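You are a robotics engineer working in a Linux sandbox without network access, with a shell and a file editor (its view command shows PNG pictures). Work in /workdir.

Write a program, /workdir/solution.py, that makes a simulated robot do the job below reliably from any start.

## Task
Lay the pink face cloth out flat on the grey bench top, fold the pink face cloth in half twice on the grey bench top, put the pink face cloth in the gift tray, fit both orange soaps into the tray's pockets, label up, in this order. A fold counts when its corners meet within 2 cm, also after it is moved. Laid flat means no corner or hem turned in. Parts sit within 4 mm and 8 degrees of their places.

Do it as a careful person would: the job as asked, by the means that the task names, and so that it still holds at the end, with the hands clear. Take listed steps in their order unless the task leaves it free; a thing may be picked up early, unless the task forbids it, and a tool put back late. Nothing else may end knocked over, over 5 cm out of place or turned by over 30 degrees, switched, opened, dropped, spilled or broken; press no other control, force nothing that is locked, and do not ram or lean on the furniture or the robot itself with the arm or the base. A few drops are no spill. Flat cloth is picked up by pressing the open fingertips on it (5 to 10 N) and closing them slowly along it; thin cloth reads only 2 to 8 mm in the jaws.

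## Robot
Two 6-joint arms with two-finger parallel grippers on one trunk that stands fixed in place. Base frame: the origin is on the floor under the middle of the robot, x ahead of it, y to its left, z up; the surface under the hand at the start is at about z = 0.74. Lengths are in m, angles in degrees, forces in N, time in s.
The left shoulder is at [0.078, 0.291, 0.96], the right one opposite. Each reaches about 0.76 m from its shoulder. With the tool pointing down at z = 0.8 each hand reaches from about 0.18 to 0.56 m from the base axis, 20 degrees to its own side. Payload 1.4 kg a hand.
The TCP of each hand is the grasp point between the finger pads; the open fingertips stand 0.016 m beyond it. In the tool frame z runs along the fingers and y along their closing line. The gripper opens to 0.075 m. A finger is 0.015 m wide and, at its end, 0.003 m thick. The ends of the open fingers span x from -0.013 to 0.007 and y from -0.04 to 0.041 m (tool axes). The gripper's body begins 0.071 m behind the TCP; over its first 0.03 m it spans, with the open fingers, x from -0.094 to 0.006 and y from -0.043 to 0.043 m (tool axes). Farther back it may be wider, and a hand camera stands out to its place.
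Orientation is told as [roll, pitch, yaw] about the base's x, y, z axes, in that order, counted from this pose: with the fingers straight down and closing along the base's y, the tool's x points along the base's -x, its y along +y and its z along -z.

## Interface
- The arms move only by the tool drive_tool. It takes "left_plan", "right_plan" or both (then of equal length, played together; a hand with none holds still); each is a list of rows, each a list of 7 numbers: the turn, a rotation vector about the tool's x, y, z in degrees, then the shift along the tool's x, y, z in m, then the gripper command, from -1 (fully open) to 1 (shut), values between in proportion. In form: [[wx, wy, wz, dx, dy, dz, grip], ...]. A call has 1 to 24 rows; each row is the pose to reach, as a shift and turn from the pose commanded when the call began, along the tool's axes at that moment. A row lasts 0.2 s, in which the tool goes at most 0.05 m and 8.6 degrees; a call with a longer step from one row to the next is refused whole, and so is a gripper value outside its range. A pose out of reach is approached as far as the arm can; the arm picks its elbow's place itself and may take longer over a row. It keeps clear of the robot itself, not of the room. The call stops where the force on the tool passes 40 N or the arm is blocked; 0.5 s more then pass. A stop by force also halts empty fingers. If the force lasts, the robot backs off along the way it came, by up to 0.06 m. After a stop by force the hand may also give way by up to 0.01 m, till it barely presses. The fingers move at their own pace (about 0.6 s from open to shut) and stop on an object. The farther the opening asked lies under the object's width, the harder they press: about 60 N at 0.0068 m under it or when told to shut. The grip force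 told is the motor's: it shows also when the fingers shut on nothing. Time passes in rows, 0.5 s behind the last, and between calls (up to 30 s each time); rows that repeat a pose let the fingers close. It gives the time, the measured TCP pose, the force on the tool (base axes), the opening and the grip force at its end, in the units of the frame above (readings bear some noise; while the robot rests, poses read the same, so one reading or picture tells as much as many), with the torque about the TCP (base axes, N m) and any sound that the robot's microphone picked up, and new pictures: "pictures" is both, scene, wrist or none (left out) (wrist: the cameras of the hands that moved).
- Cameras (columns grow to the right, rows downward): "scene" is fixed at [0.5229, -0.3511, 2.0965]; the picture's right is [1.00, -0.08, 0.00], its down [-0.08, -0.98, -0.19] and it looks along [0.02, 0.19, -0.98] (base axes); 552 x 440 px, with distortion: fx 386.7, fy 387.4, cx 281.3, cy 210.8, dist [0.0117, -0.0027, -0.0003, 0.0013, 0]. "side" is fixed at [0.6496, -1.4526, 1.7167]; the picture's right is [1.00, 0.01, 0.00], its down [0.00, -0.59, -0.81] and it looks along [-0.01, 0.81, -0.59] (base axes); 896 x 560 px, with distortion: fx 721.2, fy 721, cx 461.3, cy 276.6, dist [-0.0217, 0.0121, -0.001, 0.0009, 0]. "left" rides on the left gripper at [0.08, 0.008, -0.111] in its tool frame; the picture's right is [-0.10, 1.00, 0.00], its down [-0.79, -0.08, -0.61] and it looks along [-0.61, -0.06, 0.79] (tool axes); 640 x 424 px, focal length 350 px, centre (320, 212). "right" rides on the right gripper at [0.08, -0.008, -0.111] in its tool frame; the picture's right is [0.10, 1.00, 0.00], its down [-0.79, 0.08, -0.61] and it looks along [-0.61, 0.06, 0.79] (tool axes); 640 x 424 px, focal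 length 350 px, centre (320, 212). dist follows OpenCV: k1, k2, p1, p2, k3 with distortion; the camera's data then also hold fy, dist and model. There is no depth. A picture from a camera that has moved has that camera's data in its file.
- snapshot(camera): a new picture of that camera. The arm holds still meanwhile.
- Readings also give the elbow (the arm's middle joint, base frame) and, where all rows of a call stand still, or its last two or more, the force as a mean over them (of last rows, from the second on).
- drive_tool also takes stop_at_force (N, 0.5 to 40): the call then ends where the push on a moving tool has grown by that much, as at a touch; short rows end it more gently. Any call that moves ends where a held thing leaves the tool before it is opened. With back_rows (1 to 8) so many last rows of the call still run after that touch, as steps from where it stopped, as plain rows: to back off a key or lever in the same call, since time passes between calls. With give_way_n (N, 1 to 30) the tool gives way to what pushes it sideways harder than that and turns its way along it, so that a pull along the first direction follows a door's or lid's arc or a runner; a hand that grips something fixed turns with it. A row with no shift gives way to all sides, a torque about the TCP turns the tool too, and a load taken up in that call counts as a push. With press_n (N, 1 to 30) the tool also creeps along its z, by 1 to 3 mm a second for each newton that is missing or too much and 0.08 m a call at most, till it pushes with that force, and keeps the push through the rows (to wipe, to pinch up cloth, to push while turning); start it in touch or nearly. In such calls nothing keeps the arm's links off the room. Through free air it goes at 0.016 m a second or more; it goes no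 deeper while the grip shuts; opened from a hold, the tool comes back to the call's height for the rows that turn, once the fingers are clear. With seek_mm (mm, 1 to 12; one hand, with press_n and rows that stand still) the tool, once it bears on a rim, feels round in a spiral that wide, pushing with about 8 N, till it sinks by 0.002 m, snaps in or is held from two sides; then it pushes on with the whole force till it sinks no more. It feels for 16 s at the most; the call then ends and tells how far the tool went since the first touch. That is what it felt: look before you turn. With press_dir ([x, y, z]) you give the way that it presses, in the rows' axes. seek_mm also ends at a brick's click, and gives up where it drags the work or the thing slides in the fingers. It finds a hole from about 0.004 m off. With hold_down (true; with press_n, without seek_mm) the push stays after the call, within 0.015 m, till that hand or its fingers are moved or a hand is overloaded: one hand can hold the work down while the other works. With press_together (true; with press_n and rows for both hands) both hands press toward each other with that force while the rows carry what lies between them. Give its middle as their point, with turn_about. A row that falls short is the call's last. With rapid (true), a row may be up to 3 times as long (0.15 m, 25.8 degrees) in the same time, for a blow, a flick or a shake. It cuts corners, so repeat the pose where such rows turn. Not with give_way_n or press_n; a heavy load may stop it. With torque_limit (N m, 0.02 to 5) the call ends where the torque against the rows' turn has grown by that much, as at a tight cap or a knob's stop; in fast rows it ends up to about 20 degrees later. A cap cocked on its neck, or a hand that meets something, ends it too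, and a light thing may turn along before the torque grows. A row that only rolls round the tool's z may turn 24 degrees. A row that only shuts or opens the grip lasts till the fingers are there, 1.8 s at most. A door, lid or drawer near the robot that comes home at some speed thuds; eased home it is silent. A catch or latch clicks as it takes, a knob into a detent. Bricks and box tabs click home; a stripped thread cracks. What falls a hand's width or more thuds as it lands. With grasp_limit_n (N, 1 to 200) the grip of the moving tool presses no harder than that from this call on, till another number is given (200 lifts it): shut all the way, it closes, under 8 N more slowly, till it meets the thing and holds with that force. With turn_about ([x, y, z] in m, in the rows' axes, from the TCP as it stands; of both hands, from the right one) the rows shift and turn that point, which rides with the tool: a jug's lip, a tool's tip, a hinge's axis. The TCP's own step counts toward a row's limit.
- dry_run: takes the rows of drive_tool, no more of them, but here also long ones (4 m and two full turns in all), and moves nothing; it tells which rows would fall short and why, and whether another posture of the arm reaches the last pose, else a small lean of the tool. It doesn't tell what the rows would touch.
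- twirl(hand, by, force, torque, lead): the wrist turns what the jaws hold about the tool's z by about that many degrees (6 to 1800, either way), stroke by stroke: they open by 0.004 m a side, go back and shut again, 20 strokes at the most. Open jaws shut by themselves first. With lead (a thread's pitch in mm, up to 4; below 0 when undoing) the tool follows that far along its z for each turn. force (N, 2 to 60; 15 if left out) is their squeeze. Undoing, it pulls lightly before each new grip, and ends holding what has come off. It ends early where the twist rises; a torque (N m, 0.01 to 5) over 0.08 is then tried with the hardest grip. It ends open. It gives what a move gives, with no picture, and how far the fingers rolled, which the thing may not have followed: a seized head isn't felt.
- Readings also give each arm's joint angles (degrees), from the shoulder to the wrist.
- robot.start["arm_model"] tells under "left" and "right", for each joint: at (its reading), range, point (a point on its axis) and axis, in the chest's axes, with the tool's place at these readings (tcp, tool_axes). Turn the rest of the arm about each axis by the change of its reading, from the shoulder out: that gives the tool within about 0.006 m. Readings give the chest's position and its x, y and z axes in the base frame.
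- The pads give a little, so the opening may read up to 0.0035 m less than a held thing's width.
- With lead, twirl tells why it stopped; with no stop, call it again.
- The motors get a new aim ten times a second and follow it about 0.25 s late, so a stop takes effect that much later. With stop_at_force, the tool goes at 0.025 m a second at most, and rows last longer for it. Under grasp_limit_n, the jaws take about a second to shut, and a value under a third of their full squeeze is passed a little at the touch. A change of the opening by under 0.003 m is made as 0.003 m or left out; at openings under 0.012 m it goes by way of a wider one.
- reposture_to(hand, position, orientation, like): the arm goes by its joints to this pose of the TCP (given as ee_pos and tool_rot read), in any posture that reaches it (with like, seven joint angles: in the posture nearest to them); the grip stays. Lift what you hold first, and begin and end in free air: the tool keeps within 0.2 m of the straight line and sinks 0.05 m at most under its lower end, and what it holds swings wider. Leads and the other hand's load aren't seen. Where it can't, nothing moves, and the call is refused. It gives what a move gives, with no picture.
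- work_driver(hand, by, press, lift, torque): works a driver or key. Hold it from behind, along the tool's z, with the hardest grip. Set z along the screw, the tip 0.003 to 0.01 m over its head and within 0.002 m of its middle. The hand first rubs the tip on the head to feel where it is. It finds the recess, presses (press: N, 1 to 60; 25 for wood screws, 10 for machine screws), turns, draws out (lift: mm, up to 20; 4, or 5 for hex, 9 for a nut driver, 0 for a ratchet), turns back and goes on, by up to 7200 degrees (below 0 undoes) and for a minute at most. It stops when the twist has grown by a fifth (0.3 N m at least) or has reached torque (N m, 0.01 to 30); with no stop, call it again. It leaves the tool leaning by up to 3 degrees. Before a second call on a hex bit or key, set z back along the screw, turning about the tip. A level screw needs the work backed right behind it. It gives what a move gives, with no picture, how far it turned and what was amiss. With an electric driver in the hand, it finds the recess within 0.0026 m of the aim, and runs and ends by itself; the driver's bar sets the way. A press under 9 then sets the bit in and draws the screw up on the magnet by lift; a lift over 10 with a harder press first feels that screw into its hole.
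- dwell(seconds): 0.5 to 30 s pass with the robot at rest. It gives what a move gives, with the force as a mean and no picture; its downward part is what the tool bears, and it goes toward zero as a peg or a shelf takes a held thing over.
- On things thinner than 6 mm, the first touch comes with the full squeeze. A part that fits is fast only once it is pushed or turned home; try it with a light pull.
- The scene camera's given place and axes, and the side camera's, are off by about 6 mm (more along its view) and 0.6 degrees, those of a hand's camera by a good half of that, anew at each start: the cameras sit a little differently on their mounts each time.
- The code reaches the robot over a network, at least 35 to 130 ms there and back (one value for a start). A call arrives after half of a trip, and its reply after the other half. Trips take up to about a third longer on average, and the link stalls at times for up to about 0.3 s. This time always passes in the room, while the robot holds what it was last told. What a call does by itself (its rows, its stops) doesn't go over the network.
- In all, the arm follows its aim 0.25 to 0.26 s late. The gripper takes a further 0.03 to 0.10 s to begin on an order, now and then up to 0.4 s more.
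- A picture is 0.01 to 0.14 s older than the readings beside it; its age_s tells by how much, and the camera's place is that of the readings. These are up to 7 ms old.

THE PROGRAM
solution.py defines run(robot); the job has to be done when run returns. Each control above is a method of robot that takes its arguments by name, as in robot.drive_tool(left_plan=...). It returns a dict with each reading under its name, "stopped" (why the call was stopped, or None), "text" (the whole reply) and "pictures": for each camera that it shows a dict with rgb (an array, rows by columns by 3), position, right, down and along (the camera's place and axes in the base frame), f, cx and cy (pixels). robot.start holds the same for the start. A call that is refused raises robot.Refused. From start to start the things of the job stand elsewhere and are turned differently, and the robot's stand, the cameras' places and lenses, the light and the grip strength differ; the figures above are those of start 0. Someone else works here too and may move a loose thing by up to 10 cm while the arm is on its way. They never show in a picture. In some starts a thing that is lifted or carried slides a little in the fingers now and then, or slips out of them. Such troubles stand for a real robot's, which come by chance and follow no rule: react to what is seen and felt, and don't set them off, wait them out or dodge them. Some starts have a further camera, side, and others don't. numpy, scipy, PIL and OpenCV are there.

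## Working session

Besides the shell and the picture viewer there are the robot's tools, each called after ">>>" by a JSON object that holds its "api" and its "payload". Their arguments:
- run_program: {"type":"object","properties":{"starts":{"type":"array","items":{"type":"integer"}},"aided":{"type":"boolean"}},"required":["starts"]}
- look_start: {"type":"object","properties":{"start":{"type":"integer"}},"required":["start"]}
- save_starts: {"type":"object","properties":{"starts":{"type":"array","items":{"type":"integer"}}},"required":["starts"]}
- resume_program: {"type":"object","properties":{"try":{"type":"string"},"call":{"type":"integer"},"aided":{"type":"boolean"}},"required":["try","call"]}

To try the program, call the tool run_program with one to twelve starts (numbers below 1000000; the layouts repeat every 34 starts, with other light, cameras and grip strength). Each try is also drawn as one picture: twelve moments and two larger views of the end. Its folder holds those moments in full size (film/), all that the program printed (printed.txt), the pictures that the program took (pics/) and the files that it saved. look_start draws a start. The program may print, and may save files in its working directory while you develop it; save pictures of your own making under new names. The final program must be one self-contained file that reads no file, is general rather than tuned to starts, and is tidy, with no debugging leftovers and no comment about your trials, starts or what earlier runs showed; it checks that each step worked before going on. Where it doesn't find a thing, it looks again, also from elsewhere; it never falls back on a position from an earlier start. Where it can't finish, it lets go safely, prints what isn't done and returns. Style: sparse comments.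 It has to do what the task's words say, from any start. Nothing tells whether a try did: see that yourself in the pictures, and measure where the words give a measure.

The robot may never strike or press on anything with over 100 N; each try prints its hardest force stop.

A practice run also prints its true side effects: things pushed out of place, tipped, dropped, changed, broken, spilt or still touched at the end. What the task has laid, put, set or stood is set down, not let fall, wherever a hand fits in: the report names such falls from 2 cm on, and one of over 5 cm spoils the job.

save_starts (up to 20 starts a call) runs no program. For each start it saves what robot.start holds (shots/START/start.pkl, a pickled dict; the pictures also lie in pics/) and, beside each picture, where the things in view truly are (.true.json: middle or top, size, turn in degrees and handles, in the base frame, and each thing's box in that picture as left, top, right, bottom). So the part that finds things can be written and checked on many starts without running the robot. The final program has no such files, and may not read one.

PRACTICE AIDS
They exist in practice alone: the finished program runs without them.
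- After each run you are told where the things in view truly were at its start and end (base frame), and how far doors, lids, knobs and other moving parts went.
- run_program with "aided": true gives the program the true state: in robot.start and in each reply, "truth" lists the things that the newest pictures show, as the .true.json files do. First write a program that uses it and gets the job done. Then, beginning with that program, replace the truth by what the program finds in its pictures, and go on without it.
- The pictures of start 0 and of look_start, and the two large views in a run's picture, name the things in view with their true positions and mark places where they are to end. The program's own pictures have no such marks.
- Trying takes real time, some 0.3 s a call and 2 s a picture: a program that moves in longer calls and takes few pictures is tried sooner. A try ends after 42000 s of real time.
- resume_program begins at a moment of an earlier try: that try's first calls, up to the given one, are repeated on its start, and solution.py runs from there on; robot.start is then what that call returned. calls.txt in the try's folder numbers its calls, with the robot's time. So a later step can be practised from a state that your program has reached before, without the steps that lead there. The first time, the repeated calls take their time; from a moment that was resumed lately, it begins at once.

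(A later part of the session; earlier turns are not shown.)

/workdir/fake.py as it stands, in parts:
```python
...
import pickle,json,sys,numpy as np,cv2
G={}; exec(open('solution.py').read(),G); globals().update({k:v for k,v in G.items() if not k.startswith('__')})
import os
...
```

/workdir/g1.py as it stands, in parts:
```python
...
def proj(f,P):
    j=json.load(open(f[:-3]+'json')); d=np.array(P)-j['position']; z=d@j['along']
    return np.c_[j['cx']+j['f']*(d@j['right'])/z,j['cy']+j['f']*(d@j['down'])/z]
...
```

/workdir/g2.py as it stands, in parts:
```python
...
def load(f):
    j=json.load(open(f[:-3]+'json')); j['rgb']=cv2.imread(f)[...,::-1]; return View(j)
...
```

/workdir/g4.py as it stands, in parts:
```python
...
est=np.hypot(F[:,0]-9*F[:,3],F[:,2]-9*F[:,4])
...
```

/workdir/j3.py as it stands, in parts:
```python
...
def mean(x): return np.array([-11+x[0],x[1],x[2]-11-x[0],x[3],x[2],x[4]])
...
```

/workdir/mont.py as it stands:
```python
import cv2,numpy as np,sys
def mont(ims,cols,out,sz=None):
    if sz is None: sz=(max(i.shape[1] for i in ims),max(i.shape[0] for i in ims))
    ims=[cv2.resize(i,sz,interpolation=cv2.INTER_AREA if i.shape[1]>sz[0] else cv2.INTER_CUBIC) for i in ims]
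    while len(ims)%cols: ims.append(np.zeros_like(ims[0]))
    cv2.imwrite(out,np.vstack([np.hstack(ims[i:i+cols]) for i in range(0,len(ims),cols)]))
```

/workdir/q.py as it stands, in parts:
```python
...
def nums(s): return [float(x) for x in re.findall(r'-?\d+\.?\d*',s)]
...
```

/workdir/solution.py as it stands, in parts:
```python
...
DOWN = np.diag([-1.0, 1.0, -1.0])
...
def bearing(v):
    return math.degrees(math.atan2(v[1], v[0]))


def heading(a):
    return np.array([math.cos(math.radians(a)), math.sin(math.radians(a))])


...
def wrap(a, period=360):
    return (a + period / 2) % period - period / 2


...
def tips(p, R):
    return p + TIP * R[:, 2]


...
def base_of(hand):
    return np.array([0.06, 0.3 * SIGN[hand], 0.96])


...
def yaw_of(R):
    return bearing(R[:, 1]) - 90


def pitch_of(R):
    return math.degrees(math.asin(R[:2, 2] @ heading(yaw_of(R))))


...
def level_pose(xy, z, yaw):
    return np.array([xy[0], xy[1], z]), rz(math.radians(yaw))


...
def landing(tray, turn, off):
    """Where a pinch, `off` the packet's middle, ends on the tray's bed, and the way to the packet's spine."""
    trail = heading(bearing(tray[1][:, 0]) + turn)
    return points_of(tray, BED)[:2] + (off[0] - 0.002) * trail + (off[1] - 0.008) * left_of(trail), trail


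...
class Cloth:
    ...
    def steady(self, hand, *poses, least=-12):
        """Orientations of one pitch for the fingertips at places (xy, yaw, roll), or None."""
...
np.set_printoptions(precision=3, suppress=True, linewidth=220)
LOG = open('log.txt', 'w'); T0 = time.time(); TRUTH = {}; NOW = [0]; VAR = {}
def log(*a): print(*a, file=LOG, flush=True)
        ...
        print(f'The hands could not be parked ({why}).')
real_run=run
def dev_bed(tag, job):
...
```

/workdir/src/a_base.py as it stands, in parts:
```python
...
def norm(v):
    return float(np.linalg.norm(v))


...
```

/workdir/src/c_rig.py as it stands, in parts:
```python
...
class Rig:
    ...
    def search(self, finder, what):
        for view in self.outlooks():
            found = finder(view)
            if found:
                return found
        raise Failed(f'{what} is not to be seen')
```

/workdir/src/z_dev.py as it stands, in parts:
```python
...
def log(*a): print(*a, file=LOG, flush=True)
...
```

```bash
cd /workdir && cat g1.py g2.py g3.py g4.py; python3 g4.py | tail -70
```

```text
import glob,json,sys,cv2,numpy as np,re,os
from mont import mont
def pics(run,tag):
    """pictures up to the LOOK that precedes the state tag"""
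    t=open(f'runs/{run}/log.txt').read(); n=t[:t.rindex('ST '+tag+' ')].count('\nLOOK')+t.startswith('LOOK')
    fs=sorted(glob.glob(f'runs/{run}/pics/*.png'))[4:]; fs=[f for f in fs if not f.split('/')[-1].startswith('000')]
    extra=t[:t.rindex('ST '+tag+' ')].count('tray now')
    sc=[i for i,f in enumerate(fs) if 'scene' in f]
    return fs,sc[n+extra-1]
def proj(f,P):
    j=json.load(open(f[:-3]+'json')); d=np.array(P)-j['position']; z=d@j['along']
    return np.c_[j['cx']+j['f']*(d@j['right'])/z,j['cy']+j['f']*(d@j['down'])/z]
if __name__=='__main__':
    ims=[]; tag,back=sys.argv[1],int(sys.argv[2])
    for run in sys.argv[3:]:
        fs,i=pics(run,tag); f=fs[i-back]; S=[s for s in json.load(open(f'runs/{run}/shots.json')) if s[1]==tag][-1]
        uv=proj(f,S[2]); im=cv2.imread(f); c=uv.mean(0); k=2
        crop=cv2.resize(cv2.getRectSubPix(im,(240,180),tuple(map(float,c))),None,fx=k,fy=k,interpolation=cv2.INTER_CUBIC)
        for n,p in zip('ABCD',(uv-c)*k+[240,180]): cv2.circle(crop,tuple(map(int,p)),2,(255,0,0),-1); cv2.putText(crop,n,(int(p[0])+3,int(p[1])),0,0.4,(255,0,0))
        cv2.putText(crop,run[4:]+' '+os.path.basename(f),(3,14),0,0.5,(0,0,255)); ims.append(crop)
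    mont(ims,3,'v/m0.png')
import sys,json,glob,cv2,numpy as np,pickle
from g1 import pics
exec(open('src/a_base.py').read()); exec(open('src/b_vision.py').read()); DBG={}
def load(f):
    j=json.load(open(f[:-3]+'json')); j['rgb']=cv2.imread(f)[...,::-1]; return View(j)
def data(runs):
    out=[]
    for r in runs:
        for d in sorted(glob.glob(f'runs/{r}_start*')):
            run=d.split('/')[1]
            try:
                S=[s for s in json.load(open(d+'/shots.json')) if s[1]=='stow'][-1]; fs,i=pics(run,'stow')
            except Exception as e: continue
            f=fs[i-1]
            if 'right' not in f: continue
            P=np.array(S[2]); 
            if max(np.linalg.norm(a-b) for a in P[:,:2] for b in P[:,:2])>0.045: continue
            cast=0.25
            for g in [x for x in fs[:i] if 'right' in x][::3]:
                v=load(g); cast=v.balance(v.seen,cast)
            v=load(f); v.balance(v.seen,cast); out.append((run,f,P,v.grey))
    return out
if __name__=='__main__':
    D=data(sys.argv[1:]); pickle.dump(D,open('v/gate.pkl','wb')); print(len(D))
from g2 import *
from mont import mont
np.set_printoptions(suppress=True,precision=1,linewidth=170)
def corner_gap(view, xy, u, z):
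    patch = Patch(view, xy - 0.06, xy + 0.06, 0.0004, z)
    mask = cv2.morphologyEx(patch.pink(), cv2.MORPH_CLOSE, np.ones((5, 5), np.uint8))
    contours = cv2.findContours(mask, cv2.RETR_EXTERNAL, cv2.CHAIN_APPROX_NONE)[0]
    axes = np.array([u, left_of(u)])
    ring = max(contours, key=cv2.contourArea)[:, 0]
    points = (patch.place(ring) - xy) @ axes.T
    outer = points[np.argmin(points @ [1, 0.6])]
    hull = cv2.convexHull(ring, returnPoints=False)
    best=None
    for a, b, k, depth in cv2.convexityDefects(ring, np.sort(hull, 0))[:, 0]:
        ends = sorted((points[a], points[b]), key=lambda p: p[0])
        if norm(points[k] - outer) < 0.035 and points[k][0]>outer[0]+0.004 and (best is None or depth>best[0]):
            best=depth,ends,points[k]
    DBG['dbg']=patch,points,outer,best,axes
    return best,outer
if __name__=='__main__':
    ims=[]; rows=[]
    for run,f,P,grey in pickle.load(open('v/gate.pkl','rb')):
        v=load(f); v.grey=grey; u=unit(v.axes[0][:2]); u=heading(bearing(u)+0); xy=P[:,:2].mean(0)
        best,outer=corner_gap(v,xy,u,0.768); patch,points,_,_,axes=DBG['dbg']
        M=cv2.getRotationMatrix2D((150,150),bearing(u),1); im=np.clip(patch.rgb[...,::-1],0,255).astype(np.uint8).copy()
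        px=lambda p:tuple(int(x) for x in (p@axes+xy-patch.low)/patch.res)
        for p in points[::2]: im[px(p)[::-1]]=(0,255,0)
        cv2.circle(im,px(outer),3,(255,0,0))
        if best: cv2.circle(im,px(best[1][1]),3,(0,0,255)); cv2.circle(im,px(best[2]),2,(0,0,0))
        im=cv2.warpAffine(im,M,(300,300))[50:250,50:250].copy(); T=(P[:,:2]-P[3,:2])@axes.T*1000
        cv2.putText(im,run[:3]+run[9:],(2,10),0,0.35,(255,255,255)); cv2.putText(im,f'B{T[1].round()} C{T[2].round()}',(2,195),0,0.35,(255,255,255)); ims.append(im)
    a=int(sys.argv[1]); mont(ims[a:a+48],8,'v/m0.png')
from g2 import *
import re
np.set_printoptions(suppress=True,precision=2,linewidth=170)
def feats(view, xy, u, z):
    patch = Patch(view, xy - 0.06, xy + 0.06, 0.0005, z)
    mask = cv2.morphologyEx(patch.pink(), cv2.MORPH_CLOSE, np.ones((5, 5), np.uint8))
    contours = cv2.findContours(mask, cv2.RETR_EXTERNAL, cv2.CHAIN_APPROX_NONE)[0]
    axes = np.array([u, left_of(u)])
    P = (patch.place(max(contours, key=cv2.contourArea)[:, 0]) - xy) @ axes.T
    D = P[np.argmin(P @ [0.4, 1])]
    Q = P - D
    near = Q[(Q[:,1] < 0.035)]
    amin = near[:,0].min()
    low = near[near[:,0] <= 0.6*amin]
    C = low[np.argmin(low @ [1, 1])]
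    eye = (view.at[:2]-xy)@axes.T - D; h=view.at[2]-z
    return np.r_[amin, C, eye/h]*[1000,1000,1000,1,1],h
rows=[]
for run,f,P,grey in pickle.load(open('v/gate.pkl','rb')):
    v=load(f); v.grey=grey; u=unit(v.axes[0][:2]); xy=P[:,:2].mean(0)
    t=open(f'runs/{run}/log.txt').read().split('STOW')[-1]
    if 'ST down' not in t: continue
    lift=float(re.findall(r'level right (\S+) (\S+)',t)[-1][1])/1000; lev=float(re.findall(r'gauge r.*level=(\S+)',t)[-1])/1000
    F,h=feats(v,xy,u,0.768+lift+lev-0.0095)
    T=(P[:,:2]-P[3,:2])@np.array([u,left_of(u)]).T*1000
    g=max(np.linalg.norm(a-b) for a in T for b in T)
    rows.append((run,F,T,g,(P[3,2]-P[2,2])*1000,h,lift,lev))
pickle.dump(rows,open('v/gate2.pkl','wb'))
F=np.array([r[1] for r in rows]); T=np.array([r[2] for r in rows]); G=np.array([r[3] for r in rows]); dz=np.array([r[4] for r in rows])
print(F.mean(0),F.std(0),'dz',dz.mean(),dz.std(),'h',np.mean([r[5] for r in rows]),'lev',np.mean([r[7] for r in rows]))
al=np.minimum(T[:,1,0],T[:,2,0])
def rob(n,x,y):
    d=x-y; m=np.median(d); print(n,'bias',round(m,1),'mad-sd',round(1.48*np.median(abs(d-m)),1),'sd',d.std().round(1),'corr',np.corrcoef(x,y)[0,1].round(2))
rob('amin',F[:,0],al); rob('amin+par',F[:,0]-9*F[:,3],al); rob('Ca',F[:,1]-9*F[:,3],T[:,2,0]); rob('Cx',F[:,2]-9*F[:,4],T[:,2,1]); rob('Cx true dz',F[:,2]-dz*F[:,4],T[:,2,1])
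for k in (7,9,11):
  for b in (0,2,4):
    est=np.hypot(F[:,0]-k*F[:,3],np.maximum(F[:,2]-k*F[:,4]+b,0)); o=np.argsort(est)
    print(k,b,np.corrcoef(est,G)[0,1].round(2),[(round(est[o[int(q*len(o))]],1),round((G[o[:int(q*len(o))]]>20.2).mean(),2)) for q in (.5,.6,.7,.8,.9)],(G>20.2).mean().round(2))
est=np.hypot(F[:,0]-9*F[:,3],F[:,2]-9*F[:,4])
for i in np.argsort(-abs(est-G))[:14]: print(rows[i][0],F[i].round(1),'est',est[i].round(1),'g',G[i].round(1),T[i].round().tolist(),dz[i].round())
[-14.52 -13.07  13.76  -0.08   0.93] [5.33 4.99 5.39 0.07 0.16] dz 9.228571428571437 3.777772442306493 h 0.1506628571428571 lev 0.011117142857142855
amin bias -1.4 mad-sd 1.4 sd 4.5 corr 0.6
amin+par bias -0.6 mad-sd 1.4 sd 4.5 corr 0.58
Ca bias -0.0 mad-sd 1.3 sd 4.2 corr 0.59
Cx bias -0.8 mad-sd 3.0 sd 5.6 corr 0.53
Cx true dz bias -1.0 mad-sd 2.2 sd 5.3 corr 0.61
7 0 0.27 [(np.float64(17.4), np.float64(0.15)), (np.float64(18.5), np.float64(0.17)), (np.float64(19.2), np.float64(0.19)), (np.float64(20.9), np.float64(0.2)), (np.float64(22.6), np.float64(0.24))] 0.29
7 2 0.25 [(np.float64(18.4), np.float64(0.13)), (np.float64(19.5), np.float64(0.17)), (np.float64(20.0), np.float64(0.19)), (np.float64(22.0), np.float64(0.21)), (np.float64(23.8), np.float64(0.24))] 0.29
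7 4 0.24 [(np.float64(19.6), np.float64(0.13)), (np.float64(20.4), np.float64(0.19)), (np.float64(21.3), np.float64(0.19)), (np.float64(22.6), np.float64(0.21)), (np.float64(25.2), np.float64(0.24))] 0.29
9 0 0.28 [(np.float64(16.8), np.float64(0.17)), (np.float64(17.5), np.float64(0.16)), (np.float64(18.3), np.float64(0.19)), (np.float64(20.2), np.float64(0.19)), (np.float64(21.6), np.float64(0.24))] 0.29
9 2 0.26 [(np.float64(17.4), np.float64(0.15)), (np.float64(18.5), np.float64(0.16)), (np.float64(19.0), np.float64(0.19)), (np.float64(20.5), np.float64(0.21)), (np.float64(22.8), np.float64(0.24))] 0.29
9 4 0.25 [(np.float64(18.4), np.float64(0.13)), (np.float64(19.3), np.float64(0.17)), (np.float64(19.9), np.float64(0.19)), (np.float64(21.9), np.float64(0.21)), (np.float64(23.8), np.float64(0.24))] 0.29
11 0 0.29 [(np.float64(16.0), np.float64(0.17)), (np.float64(16.9), np.float64(0.17)), (np.float64(17.7), np.float64(0.18)), (np.float64(19.3), np.float64(0.18)), (np.float64(20.7), np.float64(0.23))] 0.29
11 2 0.28 [(np.float64(16.6), np.float64(0.17)), (np.float64(17.3), np.float64(0.16)), (np.float64(18.2), np.float64(0.19)), (np.float64(20.1), np.float64(0.19)), (np.float64(21.6), np.float64(0.24))] 0.29
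11 4 0.26 [(np.float64(17.3), np.float64(0.15)), (np.float64(18.4), np.float64(0.16)), (np.float64(18.8), np.float64(0.19)), (np.float64(20.6), np.float64(0.21)), (np.float64(22.8), np.float64(0.24))] 0.29
081_start937 [-13.4 -12.9   5.9  -0.1   0.9] est 12.9 g 36.4 [[35.0, -11.0], [5.0, -6.0], [1.0, -5.0], [0.0, 0.0]] 17.0
082_start1022 [-3.5 -3.3 10.2  0.   1.1] est 3.6 g 24.0 [[16.0, -15.0], [-1.0, -2.0], [-3.0, -0.0], [0.0, 0.0]] 10.0
084_start1090 [-13.5 -13.1  18.4  -0.    1. ] est 16.2 g 35.6 [[17.0, -8.0], [-10.0, 1.0], [-13.0, 10.0], [0.0, 0.0]] 7.0
081_start921 [-2.7 -1.6  3.9 -0.1  0.9] est 4.2 g 23.1 [[1.0, 9.0], [-18.0, -0.0], [-17.0, -5.0], [0.0, 0.0]] 12.0
084_start1108 [-7.7 -7.4  9.9  0.   0.9] est 7.9 g 24.2 [[-20.0, 14.0], [-22.0, 5.0], [-16.0, 3.0], [0.0, 0.0]] 2.0
082_start1033 [-1.8 -1.3  2.9 -0.   1. ] est 6.2 g 20.8 [[14.0, -6.0], [2.0, -4.0], [-2.0, -19.0], [0.0, 0.0]] 9.0
086_start1159 [-3.3 -2.1  3.6 -0.1  0.8] est 4.4 g 17.7 [[-8.0, 4.0], [-17.0, 0.0], [-18.0, 1.0], [0.0, 0.0]] 3.0
088_start1200 [-8.5 -8.2  8.1 -0.   1. ] est 8.2 g 20.0 [[4.0, 6.0], [-8.0, -6.0], [-16.0, 3.0], [0.0, 0.0]] 8.0
081_start939 [-22.1 -18.6   9.   -0.1   0.7] est 21.0 g 31.8 [[-14.0, 29.0], [-21.0, 18.0], [-17.0, 5.0], [0.0, 0.0]] 8.0
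085_start1149 [-23.3 -22.4  23.8   0.    1.1] est 27.1 g 17.2 [[-4.0, 8.0], [-15.0, 7.0], [-16.0, 5.0], [0.0, 0.0]] 16.0
080_start886 [-6.2 -3.9  9.6  0.   1.1] est 6.3 g 15.8 [[9.0, 9.0], [-5.0, 6.0], [-3.0, -1.0], [0.0, 0.0]] 10.0
086_start1165 [-14.5 -14.   15.3  -0.    1.1] est 15.3 g 24.4 [[10.0, 3.0], [-12.0, -3.0], [-14.0, 5.0], [0.0, 0.0]] 9.0
086_start1180 [-5.1 -5.  17.  -0.1  0.7] est 11.9 g 21.0 [[-19.0, 9.0], [-14.0, 2.0], [-17.0, 2.0], [0.0, 0.0]] 4.0
089_start1203 [-11.3 -10.8   6.6  -0.    1. ] est 11.6 g 20.0 [[-8.0, -8.0], [-15.0, -13.0], [-19.0, -1.0], [0.0, 0.0]] 8.0
```

```bash
cd /workdir && python3 g2.py 080 081 082 083 084 085 086 087 088 089 092 093 && python3 g4.py >/dev/null && cat > g5.py <<'E'
import pickle,numpy as np
np.set_printoptions(suppress=True,precision=1,linewidth=170)
rows=pickle.load(open('v/gate2.pkl','rb'))
F=np.array([r[1] for r in rows]); T=np.array([r[2] for r in rows]); G=np.array([r[3] for r in rows])
run=np.array([int(r[0][:3]) for r in rows]); k=run>=84
adj=np.max([np.linalg.norm(T[:,i]-T[:,j],axis=1) for i,j in ((0,1),(1,2),(2,3),(3,0))],0)
print(len(G),k.sum(),'fail',(G>20.2).mean(),(G[k]>20.2).mean(),'adj',(adj>20.2).mean(),(adj[k]>20.2).mean())
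al=-np.minimum(T[:,1,0],T[:,2,0]); dmax=np.maximum(np.linalg.norm(T[:,1],axis=1),np.linalg.norm(T[:,2],axis=1))
ea=-(F[:,0]-9*F[:,3]); ex=F[:,2]-9*F[:,4]; est=np.hypot(ea,ex)
for name,a,d in (('true',al,dmax),('est',ea,est)):
  for lo in (0,9,11,13):
    for hi in (18,19,20,21,22,40):
        acc=(a>=lo)&(d<=hi)
        print(name,lo,hi,'accept',acc.mean().round(2),'fail|acc',(G[acc]>20.2).mean().round(2),'adj',(adj[acc]>20.2).mean().round(2),' recent accept',acc[k].mean().round(2),'fail',(G[acc&k]>20.2).mean().round(2),'adj',(adj[acc&k]>20.2).mean().round(2))
E
python3 g5.py
```

```text
127
127 92 fail 0.28346456692913385 0.29347826086956524 adj 0.15748031496062992 0.15217391304347827
true 0 18 accept 0.61 fail|acc 0.1 adj 0.08  recent accept 0.58 fail 0.09 adj 0.06
true 0 19 accept 0.7 fail|acc 0.1 adj 0.08  recent accept 0.68 fail 0.1 adj 0.06
true 0 20 accept 0.78 fail|acc 0.1 adj 0.07  recent accept 0.75 fail 0.09 adj 0.06
true 0 21 accept 0.86 fail|acc 0.17 adj 0.08  recent accept 0.85 fail 0.17 adj 0.08
true 0 22 accept 0.91 fail|acc 0.22 adj 0.12  recent accept 0.9 fail 0.22 adj 0.12
true 0 40 accept 0.99 fail|acc 0.28 adj 0.15  recent accept 1.0 fail 0.29 adj 0.15
true 9 18 accept 0.48 fail|acc 0.11 adj 0.08  recent accept 0.5 fail 0.11 adj 0.07
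true 9 19 accept 0.57 fail|acc 0.11 adj 0.08  recent accept 0.61 fail 0.11 adj 0.07
true 9 20 accept 0.64 fail|acc 0.1 adj 0.07  recent accept 0.67 fail 0.1 adj 0.06
true 9 21 accept 0.72 fail|acc 0.18 adj 0.09  recent accept 0.77 fail 0.18 adj 0.08
true 9 22 accept 0.77 fail|acc 0.23 adj 0.13  recent accept 0.83 fail 0.24 adj 0.13
true 9 40 accept 0.85 fail|acc 0.31 adj 0.17  recent accept 0.92 fail 0.32 adj 0.16
true 11 18 accept 0.41 fail|acc 0.12 adj 0.08  recent accept 0.42 fail 0.13 adj 0.08
true 11 19 accept 0.5 fail|acc 0.11 adj 0.08  recent accept 0.53 fail 0.12 adj 0.08
true 11 20 accept 0.56 fail|acc 0.1 adj 0.07  recent accept 0.59 fail 0.11 adj 0.07
true 11 21 accept 0.64 fail|acc 0.19 adj 0.09  recent accept 0.68 fail 0.21 adj 0.1
true 11 22 accept 0.69 fail|acc 0.25 adj 0.14  recent accept 0.74 fail 0.26 adj 0.15
true 11 40 accept 0.77 fail|acc 0.33 adj 0.17  recent accept 0.84 fail 0.35 adj 0.18
true 13 18 accept 0.29 fail|acc 0.14 adj 0.11  recent accept 0.33 fail 0.13 adj 0.1
true 13 19 accept 0.38 fail|acc 0.12 adj 0.1  recent accept 0.43 fail 0.12 adj 0.1
true 13 20 accept 0.44 fail|acc 0.11 adj 0.09  recent accept 0.49 fail 0.11 adj 0.09
true 13 21 accept 0.52 fail|acc 0.21 adj 0.11  recent accept 0.59 fail 0.22 adj 0.11
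true 13 22 accept 0.57 fail|acc 0.29 adj 0.16  recent accept 0.64 fail 0.29 adj 0.17
true 13 40 accept 0.65 fail|acc 0.37 adj 0.21  recent accept 0.73 fail 0.37 adj 0.21
est 0 18 accept 0.66 fail|acc 0.15 adj 0.11  recent accept 0.61 fail 0.16 adj 0.11
est 0 19 accept 0.75 fail|acc 0.18 adj 0.09  recent accept 0.71 fail 0.18 adj 0.09
est 0 20 accept 0.8 fail|acc 0.18 adj 0.09  recent accept 0.76 fail 0.19 adj 0.09
est 0 21 accept 0.85 fail|acc 0.19 adj 0.09  recent accept 0.83 fail 0.2 adj 0.09
est 0 22 accept 0.91 fail|acc 0.23 adj 0.11  recent accept 0.88 fail 0.23 adj 0.1
est 0 40 accept 0.98 fail|acc 0.28 adj 0.16  recent accept 0.98 fail 0.29 adj 0.16
est 9 18 accept 0.49 fail|acc 0.13 adj 0.08  recent accept 0.48 fail 0.16 adj 0.09
est 9 19 accept 0.57 fail|acc 0.16 adj 0.07  recent accept 0.58 fail 0.19 adj 0.08
est 9 20 accept 0.62 fail|acc 0.16 adj 0.06  recent accept 0.63 fail 0.19 adj 0.07
est 9 21 accept 0.68 fail|acc 0.19 adj 0.07  recent accept 0.7 fail 0.2 adj 0.08
est 9 22 accept 0.73 fail|acc 0.24 adj 0.1  recent accept 0.75 fail 0.25 adj 0.09
est 9 40 accept 0.81 fail|acc 0.29 adj 0.16  recent accept 0.85 fail 0.31 adj 0.15
est 11 18 accept 0.43 fail|acc 0.13 adj 0.09  recent accept 0.41 fail 0.16 adj 0.11
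est 11 19 accept 0.51 fail|acc 0.17 adj 0.08  recent accept 0.51 fail 0.19 adj 0.09
est 11 20 accept 0.56 fail|acc 0.17 adj 0.07  recent accept 0.57 fail 0.19 adj 0.08
est 11 21 accept 0.61 fail|acc 0.19 adj 0.08  recent accept 0.63 fail 0.21 adj 0.09
est 11 22 accept 0.66 fail|acc 0.24 adj 0.1  recent accept 0.68 fail 0.25 adj 0.1
est 11 40 accept 0.74 fail|acc 0.3 adj 0.16  recent accept 0.78 fail 0.32 adj 0.17
est 13 18 accept 0.31 fail|acc 0.13 adj 0.1  recent accept 0.32 fail 0.17 adj 0.14
est 13 19 accept 0.39 fail|acc 0.18 adj 0.08  recent accept 0.4 fail 0.22 adj 0.11
est 13 20 accept 0.43 fail|acc 0.18 adj 0.07  recent accept 0.46 fail 0.21 adj 0.1
est 13 21 accept 0.49 fail|acc 0.21 adj 0.08  recent accept 0.52 fail 0.23 adj 0.1
est 13 22 accept 0.54 fail|acc 0.26 adj 0.1  recent accept 0.58 fail 0.28 adj 0.11
est 13 40 accept 0.61 fail|acc 0.33 adj 0.18  recent accept 0.67 fail 0.35 adj 0.19
```

```bash
cd /workdir && cat >> g5.py <<'E'
print('-----')
import re
for i in np.argsort(est):
    if G[i]>20.2 or est[i]>20:
        t=open(f'runs/{rows[i][0]}/log.txt').read().split('STOW')[-1]; pl=eval(re.search(r'plans (.*)',t)[1])
        print(rows[i][0],'est',est[i].round(1),'ea',ea[i].round(1),'ex',ex[i].round(1),'G',G[i].round(1),'dmax',dmax[i].round(1),T[i,:3].round().astype(int).tolist(),'dz',round(rows[i][4]),'p',min(pl)[1],min(pl)[0], 'FAIL' if G[i]>20.2 else '')
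E
python3 g5.py | sed -n '/-----/,$p'
```

```text
-----
082_start1022 est 3.6 ea 3.6 ex 0.5 G 24.0 dmax 3.0 [[16, -15], [-1, -2], [-3, 0]] dz 10 p 18 19 FAIL
081_start921 est 4.2 ea 1.7 ex -3.9 G 23.1 dmax 17.9 [[1, 9], [-18, 0], [-17, -5]] dz 12 p 12 17 FAIL
082_start1033 est 6.2 ea 1.4 ex -6.0 G 20.8 dmax 19.2 [[14, -6], [2, -4], [-2, -19]] dz 9 p 18 19 FAIL
092_start259 est 7.1 ea -0.3 ex 7.0 G 22.5 dmax 14.0 [[9, -5], [-9, -8], [-14, -3]] dz 14 p 2 4 FAIL
084_start1108 est 7.9 ea 7.8 ex 1.5 G 24.2 dmax 23.0 [[-20, 14], [-22, 5], [-16, 3]] dz 2 p 16 17 FAIL
086_start1180 est 11.9 ea 4.3 ex 11.1 G 21.0 dmax 16.8 [[-19, 9], [-14, 2], [-17, 2]] dz 4 p 2 8 FAIL
092_start244 est 12.8 ea 12.2 ex 3.8 G 21.6 dmax 12.2 [[9, 0], [-4, -2], [-12, 2]] dz 15 p 6 13 FAIL
081_start937 est 12.9 ea 12.8 ex -1.8 G 36.4 dmax 7.6 [[35, -11], [5, -6], [1, -5]] dz 17 p 12 14 FAIL
086_start1165 est 15.3 ea 14.3 ex 5.3 G 24.4 dmax 14.9 [[10, 3], [-12, -3], [-14, 5]] dz 9 p 24 29 FAIL
086_start1161 est 15.4 ea 10.2 ex 11.5 G 23.3 dmax 23.3 [[-12, 8], [-23, 4], [-14, -2]] dz 1 p 12 14 FAIL
084_start1090 est 16.2 ea 13.2 ex 9.3 G 35.6 dmax 17.0 [[17, -8], [-10, 1], [-13, 10]] dz 7 p 20 22 FAIL
085_start1136 est 17.4 ea 16.6 ex 5.1 G 20.4 dmax 20.4 [[-7, 11], [-16, 13], [-16, 10]] dz 7 p 22 27 FAIL
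084_start1101 est 17.5 ea 15.4 ex 8.4 G 20.6 dmax 20.6 [[-7, 8], [-14, 5], [-15, 14]] dz 9 p 10 18 FAIL
086_start1171 est 17.8 ea 16.2 ex 7.3 G 20.2 dmax 20.2 [[-10, 10], [-15, 1], [-15, 13]] dz 8 p 16 18 FAIL
085_start1142 est 18.2 ea 18.0 ex 2.0 G 20.4 dmax 20.4 [[-10, 15], [-19, 7], [-14, 7]] dz 6 p 16 17 FAIL
087_start1213 est 18.2 ea 17.9 ex 3.4 G 21.2 dmax 21.2 [[-6, 17], [-15, 15], [-14, 7]] dz 7 p 6 11 FAIL
092_start247 est 18.7 ea 18.7 ex -0.9 G 22.0 dmax 22.0 [[0, -8], [1, -22], [-13, -10]] dz -1 p 32 37 FAIL
082_start1031 est 18.9 ea 17.8 ex 6.4 G 21.0 dmax 21.0 [[-7, 9], [-15, 15], [-16, 10]] dz 7 p 10 18 FAIL
087_start1217 est 20.0 ea 19.9 ex 1.6 G 20.5 dmax 20.5 [[-8, 7], [-18, 10], [-15, 7]] dz 2 p 2 5 FAIL
088_start1203 est 20.1 ea 15.5 ex 12.7 G 19.0 dmax 19.0 [[-9, 5], [-7, -5], [-16, 10]] dz 13 p 18 19 
088_start1210 est 20.2 ea 20.2 ex 0.9 G 20.9 dmax 20.9 [[-9, 9], [-19, 10], [-15, 5]] dz 9 p 4 4 FAIL
084_start1092 est 20.3 ea 17.0 ex 11.0 G 17.0 dmax 17.0 [[-7, 10], [-16, 5], [-14, 8]] dz 11 p 0 1 
088_start1213 est 20.4 ea 20.4 ex 0.5 G 21.5 dmax 21.5 [[-9, 18], [-19, 11], [-16, 8]] dz 3 p 12 17 FAIL
087_start1201 est 20.4 ea 17.5 ex 10.6 G 18.7 dmax 18.7 [[-4, 7], [-15, 11], [-16, 10]] dz 14 p 10 18 
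081_start923 est 20.5 ea 15.2 ex 13.8 G 20.6 dmax 20.6 [[1, 19], [-15, 14], [-14, 13]] dz 11 p 14 17 FAIL
089_start1210 est 20.5 ea 18.7 ex 8.3 G 19.7 dmax 19.7 [[-6, 9], [-16, 11], [-15, 11]] dz 11 p 6 7 
081_start939 est 21.0 ea 20.8 ex 2.6 G 31.8 dmax 27.2 [[-14, 29], [-21, 18], [-17, 5]] dz 8 p 4 5 FAIL
089_start1196 est 21.2 ea 17.2 ex 12.4 G 21.5 dmax 21.5 [[-7, 4], [-17, 9], [-17, 14]] dz 11 p 8 9 FAIL
089_start1198 est 21.5 ea 21.0 ex 4.2 G 22.6 dmax 22.6 [[-10, 14], [-19, 12], [-17, 8]] dz 6 p 8 10 FAIL
088_start1198 est 21.5 ea 20.9 ex 5.3 G 20.2 dmax 20.2 [[-7, 9], [-19, 7], [-17, 6]] dz 9 p 14 17 FAIL
086_start1177 est 21.6 ea -0.6 ex 21.6 G 16.4 dmax 16.4 [[-5, 5], [-15, 7], [-15, 3]] dz 11 p 2 4 
084_start1096 est 21.6 ea 18.0 ex 12.0 G 19.8 dmax 19.8 [[-6, 15], [-16, 11], [-14, 12]] dz 12 p 16 18 
082_start1034 est 21.8 ea 9.9 ex 19.4 G 21.4 dmax 17.1 [[7, 1], [-9, 14], [-2, 4]] dz 5 p 24 29 FAIL
093_start243 est 22.0 ea 21.3 ex 5.5 G 22.0 dmax 22.0 [[-11, 9], [-20, 9], [-16, 6]] dz 13 p 14 16 FAIL
080_start877 est 22.0 ea 20.4 ex 8.2 G 21.9 dmax 21.9 [[-8, 7], [-20, 10], [-18, 11]] dz 7 p 8 10 FAIL
093_start254 est 22.2 ea 16.4 ex 15.0 G 21.2 dmax 21.2 [[-3, 6], [-13, 10], [-15, 15]] dz 11 p 8 15 FAIL
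087_start1210 est 22.6 ea 18.8 ex 12.4 G 23.0 dmax 23.0 [[-7, 11], [-17, 13], [-16, 16]] dz 8 p 4 4 FAIL
087_start1206 est 22.8 ea 19.5 ex 11.7 G 25.0 dmax 25.0 [[-7, 8], [-19, 16], [-18, 16]] dz 3 p 10 17 FAIL
088_start1206 est 23.0 ea 15.5 ex 16.9 G 22.0 dmax 22.0 [[-4, 15], [-14, 15], [-13, 18]] dz 8 p 14 22 FAIL
086_start1163 est 23.1 ea 21.9 ex 7.2 G 26.1 dmax 26.1 [[-11, 15], [-21, 16], [-17, 10]] dz 8 p 4 6 FAIL
086_start1156 est 23.3 ea 22.4 ex 6.6 G 24.2 dmax 24.2 [[-14, 10], [-21, 12], [-19, 11]] dz 4 p 6 9 FAIL
092_start253 est 25.6 ea 15.4 ex 20.4 G 37.1 dmax 18.6 [[22, 4], [-8, -2], [-15, 11]] dz 17 p 24 27 FAIL
085_start1132 est 25.7 ea 20.7 ex 15.2 G 19.7 dmax 19.7 [[-11, 9], [-18, 5], [-19, 5]] dz 19 p 16 22 
085_start1149 est 27.1 ea 23.4 ex 13.7 G 17.2 dmax 17.2 [[-4, 8], [-15, 7], [-16, 5]] dz 16 p 10 13 
```

```bash
cd /workdir && cat >> g5.py <<'E'
print('=====')
for lo,hi in ((-9,5),(5,8),(8,10),(10,12),(12,14),(14,16),(16,18),(18,20),(20,30)):
    m=(ea>=lo)&(ea<hi); print(lo,hi,m.sum(),(G[m]>20.2).sum(),(adj[m]>20.2).sum(),np.sort(G[m])[-6:])
soft=lambda g:1/(1+np.exp(-(g-20.2)/0.7))
for kk in (6,7,8,9,10):
  for wx in (0.6,0.8,1.0):
    a=-(F[:,0]-kk*F[:,3]); x=F[:,2]-kk*F[:,4]; e=np.hypot(a,wx*np.maximum(x,0)); o=np.argsort(e)
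    out=[]
    for q in (.55,.65,.75,.85):
        thr=e[o[int(q*len(o))]]; acc=(e<thr)&(a>5); out.append(f'{thr:.1f}:{acc.mean():.2f}/{soft(G[acc]).mean():.3f}/{soft(adj[acc]).mean():.3f}')
    print(kk,wx,out)
E
python3 g5.py | sed -n '/=====/,$p'; cat > v/pick.py <<'E'
import pickle,cv2,numpy as np,json,sys
from g1 import proj
from mont import mont
D={r[0]:r for r in pickle.load(open('v/gate.pkl','rb'))}
ims=[]
for run in sys.argv[1:]:
    _,f,P,_=D[run]; uv=proj(f,P); im=cv2.imread(f); c=uv.mean(0); k=2
    crop=cv2.resize(cv2.getRectSubPix(im,(200,150),tuple(map(float,c+[0,15]))),None,fx=k,fy=k,interpolation=cv2.INTER_CUBIC)
    cv2.putText(crop,run,(3,14),0,0.5,(0,0,255)); ims.append(crop)
mont(ims,4,'v/m0.png')
E
python3 v/pick.py 082_start1022 081_start921 082_start1033 092_start259 084_start1108 086_start1180 092_start244 081_start937 086_start1165 086_start1161 084_start1090 086_start1177
```

```text
=====
-9 5 13 5 3 [19.2 20.8 21.  22.5 23.1 24. ]
5 8 7 1 1 [14.4 14.9 15.8 15.8 18.2 24.2]
8 10 8 1 1 [12.2 12.4 13.5 17.  20.  21.4]
10 12 11 1 0 [18.  18.7 19.1 20.  20.  23.3]
12 14 15 3 2 [15.3 16.6 19.8 21.6 35.6 36.4]
14 16 28 5 4 [19.8 20.6 20.6 22.  24.4 37.1]
16 18 24 6 3 [20.2 20.4 21.  21.2 21.2 21.5]
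18 20 10 5 2 [20.  20.4 20.5 22.  23.  25. ]
20 30 11 9 4 [21.9 22.  22.6 24.2 26.1 31.8]
6 0.6 ['16.0:0.44/0.143/0.083', '17.3:0.54/0.147/0.096', '18.5:0.65/0.163/0.101', '19.8:0.74/0.195/0.111']
6 0.8 ['17.1:0.45/0.141/0.082', '18.3:0.55/0.141/0.085', '19.4:0.65/0.168/0.085', '20.8:0.74/0.184/0.083']
6 1.0 ['18.0:0.45/0.118/0.065', '19.1:0.55/0.144/0.080', '20.3:0.65/0.166/0.081', '22.2:0.75/0.197/0.095']
7 0.6 ['15.8:0.44/0.143/0.083', '17.0:0.54/0.152/0.100', '18.2:0.65/0.157/0.101', '19.4:0.74/0.195/0.111']
7 0.8 ['17.0:0.45/0.141/0.082', '18.0:0.55/0.141/0.085', '18.9:0.65/0.165/0.086', '20.3:0.74/0.180/0.093']
7 1.0 ['17.5:0.45/0.136/0.082', '18.6:0.55/0.144/0.080', '19.9:0.65/0.173/0.082', '21.6:0.75/0.197/0.095']
8 0.6 ['15.6:0.44/0.143/0.083', '17.0:0.54/0.152/0.100', '18.0:0.65/0.156/0.101', '19.1:0.74/0.195/0.111']
8 0.8 ['16.6:0.45/0.141/0.082', '17.6:0.55/0.141/0.085', '18.7:0.65/0.154/0.086', '20.1:0.74/0.180/0.093']
8 1.0 ['17.1:0.45/0.135/0.082', '18.1:0.55/0.136/0.080', '19.4:0.65/0.173/0.082', '21.0:0.75/0.188/0.086']
9 0.6 ['15.3:0.44/0.158/0.098', '16.8:0.54/0.152/0.100', '17.7:0.65/0.156/0.101', '18.7:0.74/0.196/0.111']
9 0.8 ['16.3:0.45/0.141/0.082', '17.2:0.55/0.141/0.085', '18.4:0.65/0.154/0.086', '19.8:0.74/0.180/0.093']
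9 1.0 ['16.8:0.45/0.133/0.082', '17.7:0.55/0.136/0.080', '18.9:0.65/0.165/0.082', '20.5:0.75/0.186/0.085']
10 0.6 ['15.2:0.44/0.158/0.098', '16.5:0.54/0.152/0.100', '17.5:0.65/0.156/0.101', '18.7:0.74/0.194/0.120']
10 0.8 ['16.0:0.45/0.141/0.082', '16.9:0.54/0.150/0.093', '18.1:0.65/0.157/0.096', '19.4:0.74/0.180/0.093']
10 1.0 ['16.5:0.45/0.141/0.082', '17.3:0.55/0.136/0.080', '18.6:0.65/0.157/0.085', '20.2:0.75/0.179/0.084']
```

View /workdir/v/m0.png

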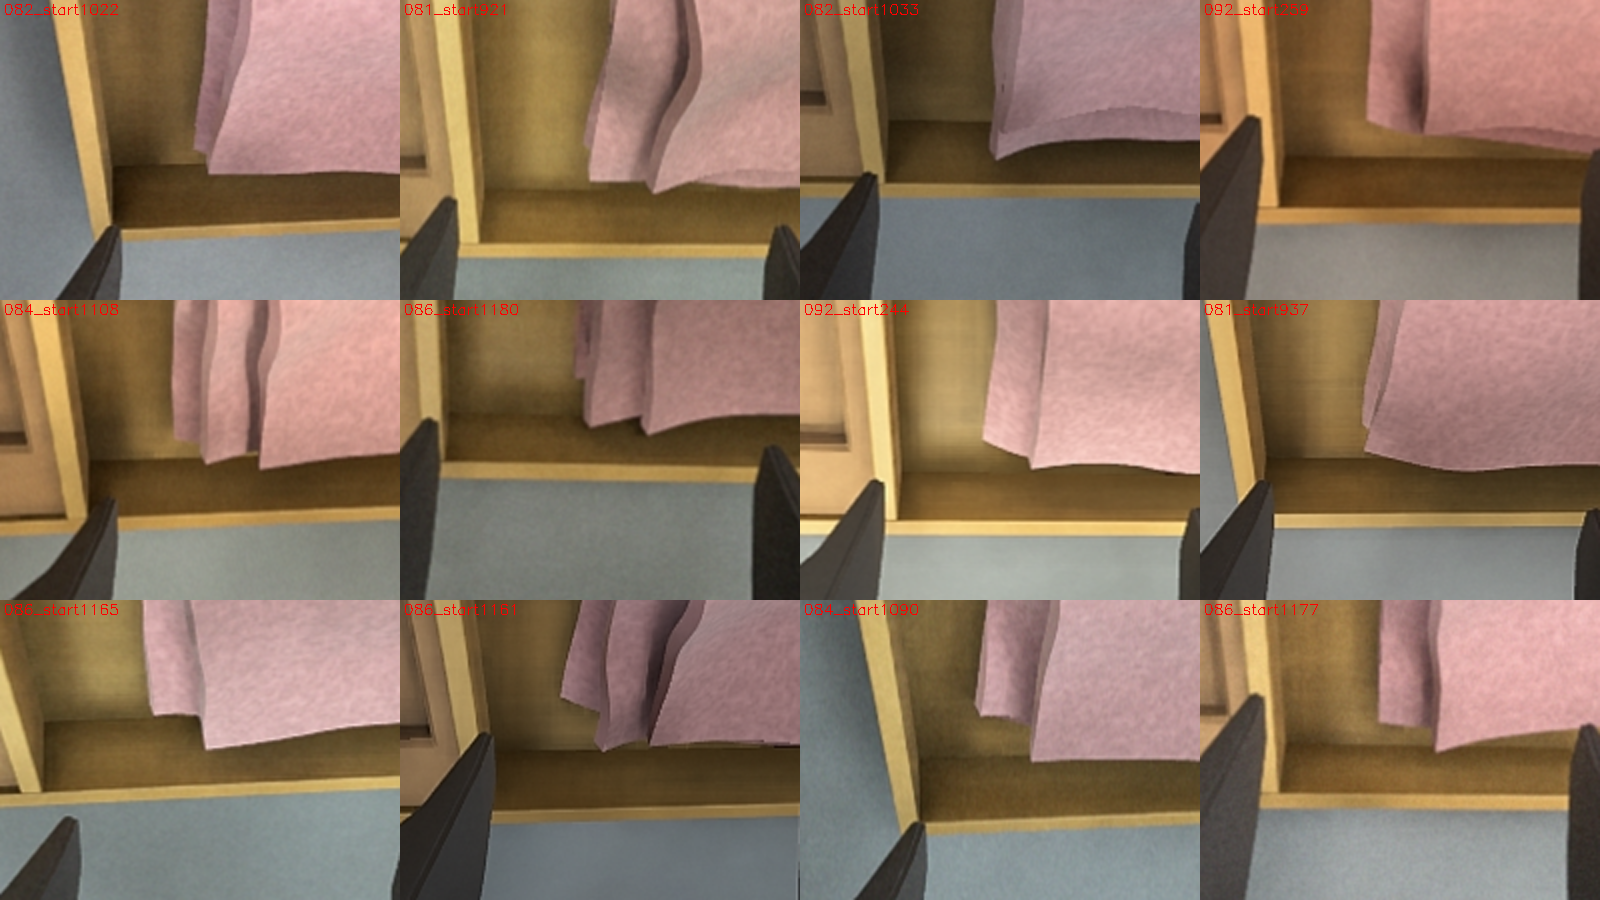

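```bash
cd /workdir && cat > j9.py <<'E'
import re,glob,json,sys,numpy as np
exec(open('solution.py').read().split("real_run=run")[0].replace("open('log.txt', 'w')","open('/dev/null','w')"))
from q import rows,nums
job=Cloth(None); hand='right'
for c in rows(sys.argv[1:]):
    if 'stow' not in c or c['fold2m']>30: continue
    d='runs/'+c['name'].replace('_','_start'); T=open(d+'/log.txt').read(); t=T.split('STOW')[-1]
    pl=eval(re.search(r'plans (.*)',t)[1]); cost,pitch,turn=min(pl)
    m=re.search(r'END .*tray \[(.*)\] (\S+)',T)
    if not m: continue
    tray=level_pose(nums(m[1]),0.772,float(m[2]))
    g=re.findall(r'touch .* p=\[(.*?)\].*rot=\[(.*?)\]',t)[-1]; p=np.array(nums(g[0])); rot=nums(g[1])
    R=Rot.from_euler('xyz',rot,degrees=True).as_matrix()@DOWN; yaw=yaw_of(R); inward=heading(yaw+90); at=tips(p,R)[:2]+0.036*inward
    P=lambda x:None if x is None else round(pitch_of(x[0]))
    a=P(job.steady(hand,(at-0.025*inward,yaw,8),(at,yaw,40),least=-4)); out=[]
    for tn in (0,90,180,270):
        end,trail=landing(tray,tn,(-0.018,-0.05)); final=bearing(trail)-90; az=bearing(end-base_of(hand)[:2])
        if abs(wrap(final-az))<110:
            out.append((tn,round(wrap(final-az)),round(norm(end-base_of(hand)[:2]),2),P(job.steady(hand,(end,final,35),(end+0.06*trail,final,40),(end-0.025*trail,final,10),least=-20)),P(job.steady(hand,(end,final,20),(end-0.025*trail,final,10),least=-20))))
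    dd=c['stow']-c['fold2']
    if pitch>=16: print(c['name'],int(c['name'][4:])%34,'pitch',pitch,turn,'pinch',a,round(wrap(yaw-bearing(at-base_of(hand)[:2]))),round(norm(at-base_of(hand)[:2]),2),out,'dB',dd[:2],c['stowm'],'minv',c['bed'][2])
E
python3 j9.py 082 083 084 085 086 087 088 089 092 093
```

```text
082_1022 2 pitch 18 270 pinch 2 -45 0.52 [(0, 64, 0.56, None, None), (180, -106, 0.48, 0, 0), (270, -18, 0.57, 20, 20)] dB [-3.  7.] 24.0 minv -91.0
082_1024 4 pitch 16 180 pinch 18 -36 0.57 [(90, -84, 0.37, 0, 0), (180, 0, 0.45, 2, 0), (270, 79, 0.42, None, None)] dB [0. 3.] 19.0 minv -85.0
082_1033 13 pitch 18 180 pinch 12 -42 0.55 [(90, -91, 0.46, 0, 0), (180, -5, 0.54, 18, 18), (270, 76, 0.52, None, None)] dB [5. 5.] 21.0 minv -96.0
082_1034 14 pitch 24 270 pinch 8 -35 0.52 [(0, 53, 0.6, None, None), (270, -28, 0.59, 24, 24)] dB [-5.  2.] 21.0 minv -75.0
082_1036 16 pitch 18 180 pinch 16 -34 0.56 [(180, -45, 0.51, 0, 0), (270, 36, 0.55, None, 38)] dB [1. 3.] 19.0 minv -94.0
082_1043 23 pitch 18 180 pinch 18 -33 0.57 [(180, -34, 0.52, 6, 6), (270, 47, 0.54, None, None)] dB [ 4. -4.] 11.0 minv -81.0
084_1090 2 pitch 20 270 pinch 12 -40 0.55 [(0, 64, 0.56, None, None), (180, -106, 0.48, 0, 0), (270, -18, 0.57, 20, 20)] dB [-24.  11.] 36.0 minv -85.0
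084_1096 8 pitch 16 270 pinch 16 -42 0.56 [(0, 68, 0.46, None, 38), (180, -98, 0.39, 0, 0), (270, -11, 0.47, 2, 2)] dB [-7.  1.] 20.0 minv -83.0
084_1099 11 pitch 20 180 pinch 22 -38 0.58 [(90, -71, 0.42, 0, 0), (180, 12, 0.49, 18, 12), (270, 93, 0.44, None, None)] dB [ 0. -1.] 20.0 minv -71.0
084_1102 14 pitch 22 270 pinch 4 -44 0.52 [(0, 53, 0.6, None, None), (270, -29, 0.59, 24, 24)] dB [-2.  0.] 13.0 minv -76.0
084_1108 20 pitch 16 180 pinch 12 -37 0.55 [(90, -87, 0.39, 0, 0), (180, -2, 0.47, 6, 4), (270, 78, 0.44, None, None)] dB [-5. -1.] 24.0 minv -80.0
084_1111 23 pitch 20 180 pinch 22 -36 0.58 [(180, -34, 0.52, 6, 6), (270, 47, 0.54, None, None)] dB [-7.  1.] 19.0 minv -81.0
084_1115 27 pitch 18 180 pinch 18 -41 0.57 [(180, -25, 0.46, 0, 0), (270, 54, 0.46, None, 24)] dB [-6. -1.] 17.0 minv -77.0
085_1128 6 pitch 16 270 pinch 16 -39 0.56 [(0, 89, 0.45, None, None), (180, -76, 0.42, 0, 0), (270, 8, 0.49, 16, 12)] dB [ 1. -1.] 16.0 minv -81.0
085_1132 10 pitch 16 180 pinch 18 -33 0.56 [(0, 110, 0.51, None, None), (180, -56, 0.52, 0, 0), (270, 26, 0.57, 44, 38)] dB [-1.  1.] 20.0 minv -109.0
085_1133 11 pitch 16 180 pinch 10 -42 0.54 [(90, -71, 0.42, 0, 0), (180, 12, 0.49, 18, 12), (270, 93, 0.44, None, None)] dB [-4.  3.] 18.0 minv -65.0
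085_1135 13 pitch 16 180 pinch 14 -38 0.56 [(90, -91, 0.46, 0, 0), (180, -5, 0.54, 18, 18), (270, 76, 0.52, None, None)] dB [ 5. -3.] 17.0 minv -88.0
085_1136 14 pitch 22 270 pinch 8 -41 0.53 [(0, 53, 0.6, None, None), (270, -28, 0.59, 24, 24)] dB [-1.  1.] 20.0 minv -88.0
085_1142 20 pitch 16 180 pinch 16 -36 0.56 [(90, -87, 0.39, 0, 0), (180, -2, 0.47, 6, 4), (270, 78, 0.44, None, None)] dB [-7.  3.] 20.0 minv -79.0
086_1165 9 pitch 24 180 pinch 28 -56 0.6 [(0, 92, 0.56, None, None), (180, -76, 0.54, 0, 0), (270, 9, 0.61, 40, 38)] dB [-14.   2.] 24.0 minv -93.0
086_1171 15 pitch 16 180 pinch 20 -44 0.58 [(180, -28, 0.46, 0, 0), (270, 51, 0.47, 44, 24)] dB [-4. -1.] 20.0 minv -94.0
086_1173 17 pitch 24 270 pinch 20 -39 0.58 [(0, 92, 0.5, None, None), (180, -74, 0.48, 0, 0), (270, 10, 0.55, 28, 24)] dB [-2.  2.] 19.0 minv -85.0
086_1175 19 pitch 16 0 pinch 18 -36 0.57 [(0, -16, 0.47, 0, 0), (90, 63, 0.46, None, 30), (270, -104, 0.38, 0, 0)] dB [-2. -1.] 20.0 minv -79.0
087_1192 2 pitch 18 270 pinch 4 -46 0.52 [(0, 64, 0.56, None, None), (180, -106, 0.48, 0, 0), (270, -18, 0.57, 20, 20)] dB [3. 0.] 16.0 minv -76.0
087_1194 4 pitch 18 180 pinch 20 -37 0.58 [(90, -84, 0.37, 0, 0), (180, 0, 0.45, 2, 0), (270, 79, 0.42, None, None)] dB [-5.  0.] 15.0 minv -85.0
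087_1204 14 pitch 24 270 pinch 12 -37 0.55 [(0, 54, 0.6, None, None), (270, -28, 0.59, 24, 24)] dB [0. 2.] 12.0 minv -84.0
088_1192 2 pitch 20 270 pinch 6 -43 0.53 [(0, 64, 0.56, None, None), (180, -106, 0.48, 0, 0), (270, -18, 0.57, 20, 20)] dB [-1.  1.] 16.0 minv -86.0
088_1200 10 pitch 16 180 pinch 14 -38 0.56 [(0, 109, 0.51, None, None), (180, -57, 0.52, 0, 0), (270, 25, 0.57, 44, 36)] dB [-6. -5.] 20.0 minv -103.0
088_1203 13 pitch 18 180 pinch 12 -38 0.55 [(90, -91, 0.46, 0, 0), (180, -4, 0.54, 18, 18), (270, 77, 0.52, None, None)] dB [ 9. -3.] 19.0 minv -83.0
088_1204 14 pitch 24 270 pinch 10 -40 0.54 [(0, 53, 0.6, None, None), (270, -29, 0.59, 24, 24)] dB [ 4. -2.] 12.0 minv -83.0
089_1192 2 pitch 18 270 pinch 4 -45 0.52 [(0, 64, 0.56, None, None), (180, -106, 0.48, 0, 0), (270, -18, 0.57, 20, 20)] dB [-3.  9.] 17.0 minv -83.0
089_1194 4 pitch 16 180 pinch 14 -35 0.55 [(90, -84, 0.37, 0, 0), (180, 0, 0.45, 2, 0), (270, 80, 0.42, None, None)] dB [ 5. -3.] 18.0 minv -86.0
089_1203 13 pitch 18 180 pinch 14 -39 0.55 [(90, -91, 0.46, 0, 0), (180, -5, 0.54, 18, 18), (270, 76, 0.52, None, None)] dB [ 4. -1.] 20.0 minv -85.0
089_1204 14 pitch 24 270 pinch 6 -36 0.52 [(0, 53, 0.6, None, None), (270, -29, 0.59, 24, 24)] dB [-2. -1.] 17.0 minv -83.0
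092_247 9 pitch 32 180 pinch 30 -52 0.61 [(0, 91, 0.56, None, None), (180, -77, 0.54, 0, 0), (270, 8, 0.61, 40, 36)] dB [11.  2.] 22.0 minv -114.0
092_252 14 pitch 26 270 pinch 16 -42 0.56 [(0, 53, 0.6, None, None), (270, -29, 0.59, 24, 24)] dB [1. 0.] 12.0 minv -85.0
092_253 15 pitch 24 180 pinch 28 -42 0.61 [(180, -36, 0.47, 0, 0), (270, 44, 0.49, 44, 28)] dB [-23. -12.] 37.0 minv -80.0
093_244 6 pitch 16 270 pinch 16 -39 0.56 [(0, 89, 0.45, None, None), (180, -76, 0.42, 0, 0), (270, 8, 0.49, 16, 12)] dB [ 4. -1.] 15.0 minv -86.0
093_247 9 pitch 34 180 pinch 32 -47 0.62 [(0, 92, 0.56, None, None), (180, -76, 0.54, 0, 0), (270, 9, 0.61, 40, 38)] dB [13.  9.] 19.0 minv -103.0
093_251 13 pitch 18 180 pinch 12 -39 0.55 [(90, -91, 0.46, 0, 0), (180, -5, 0.54, 18, 18), (270, 76, 0.52, None, None)] dB [-1. -2.] 18.0 minv -77.0
093_252 14 pitch 24 270 pinch 18 -40 0.57 [(0, 53, 0.6, None, None), (270, -29, 0.59, 24, 24)] dB [-1.  2.] 14.0 minv -92.0
093_253 15 pitch 28 180 pinch 26 -41 0.6 [(180, -30, 0.45, 0, 0), (270, 49, 0.46, 40, 20)] dB [0. 6.] 17.0 minv -91.0
```

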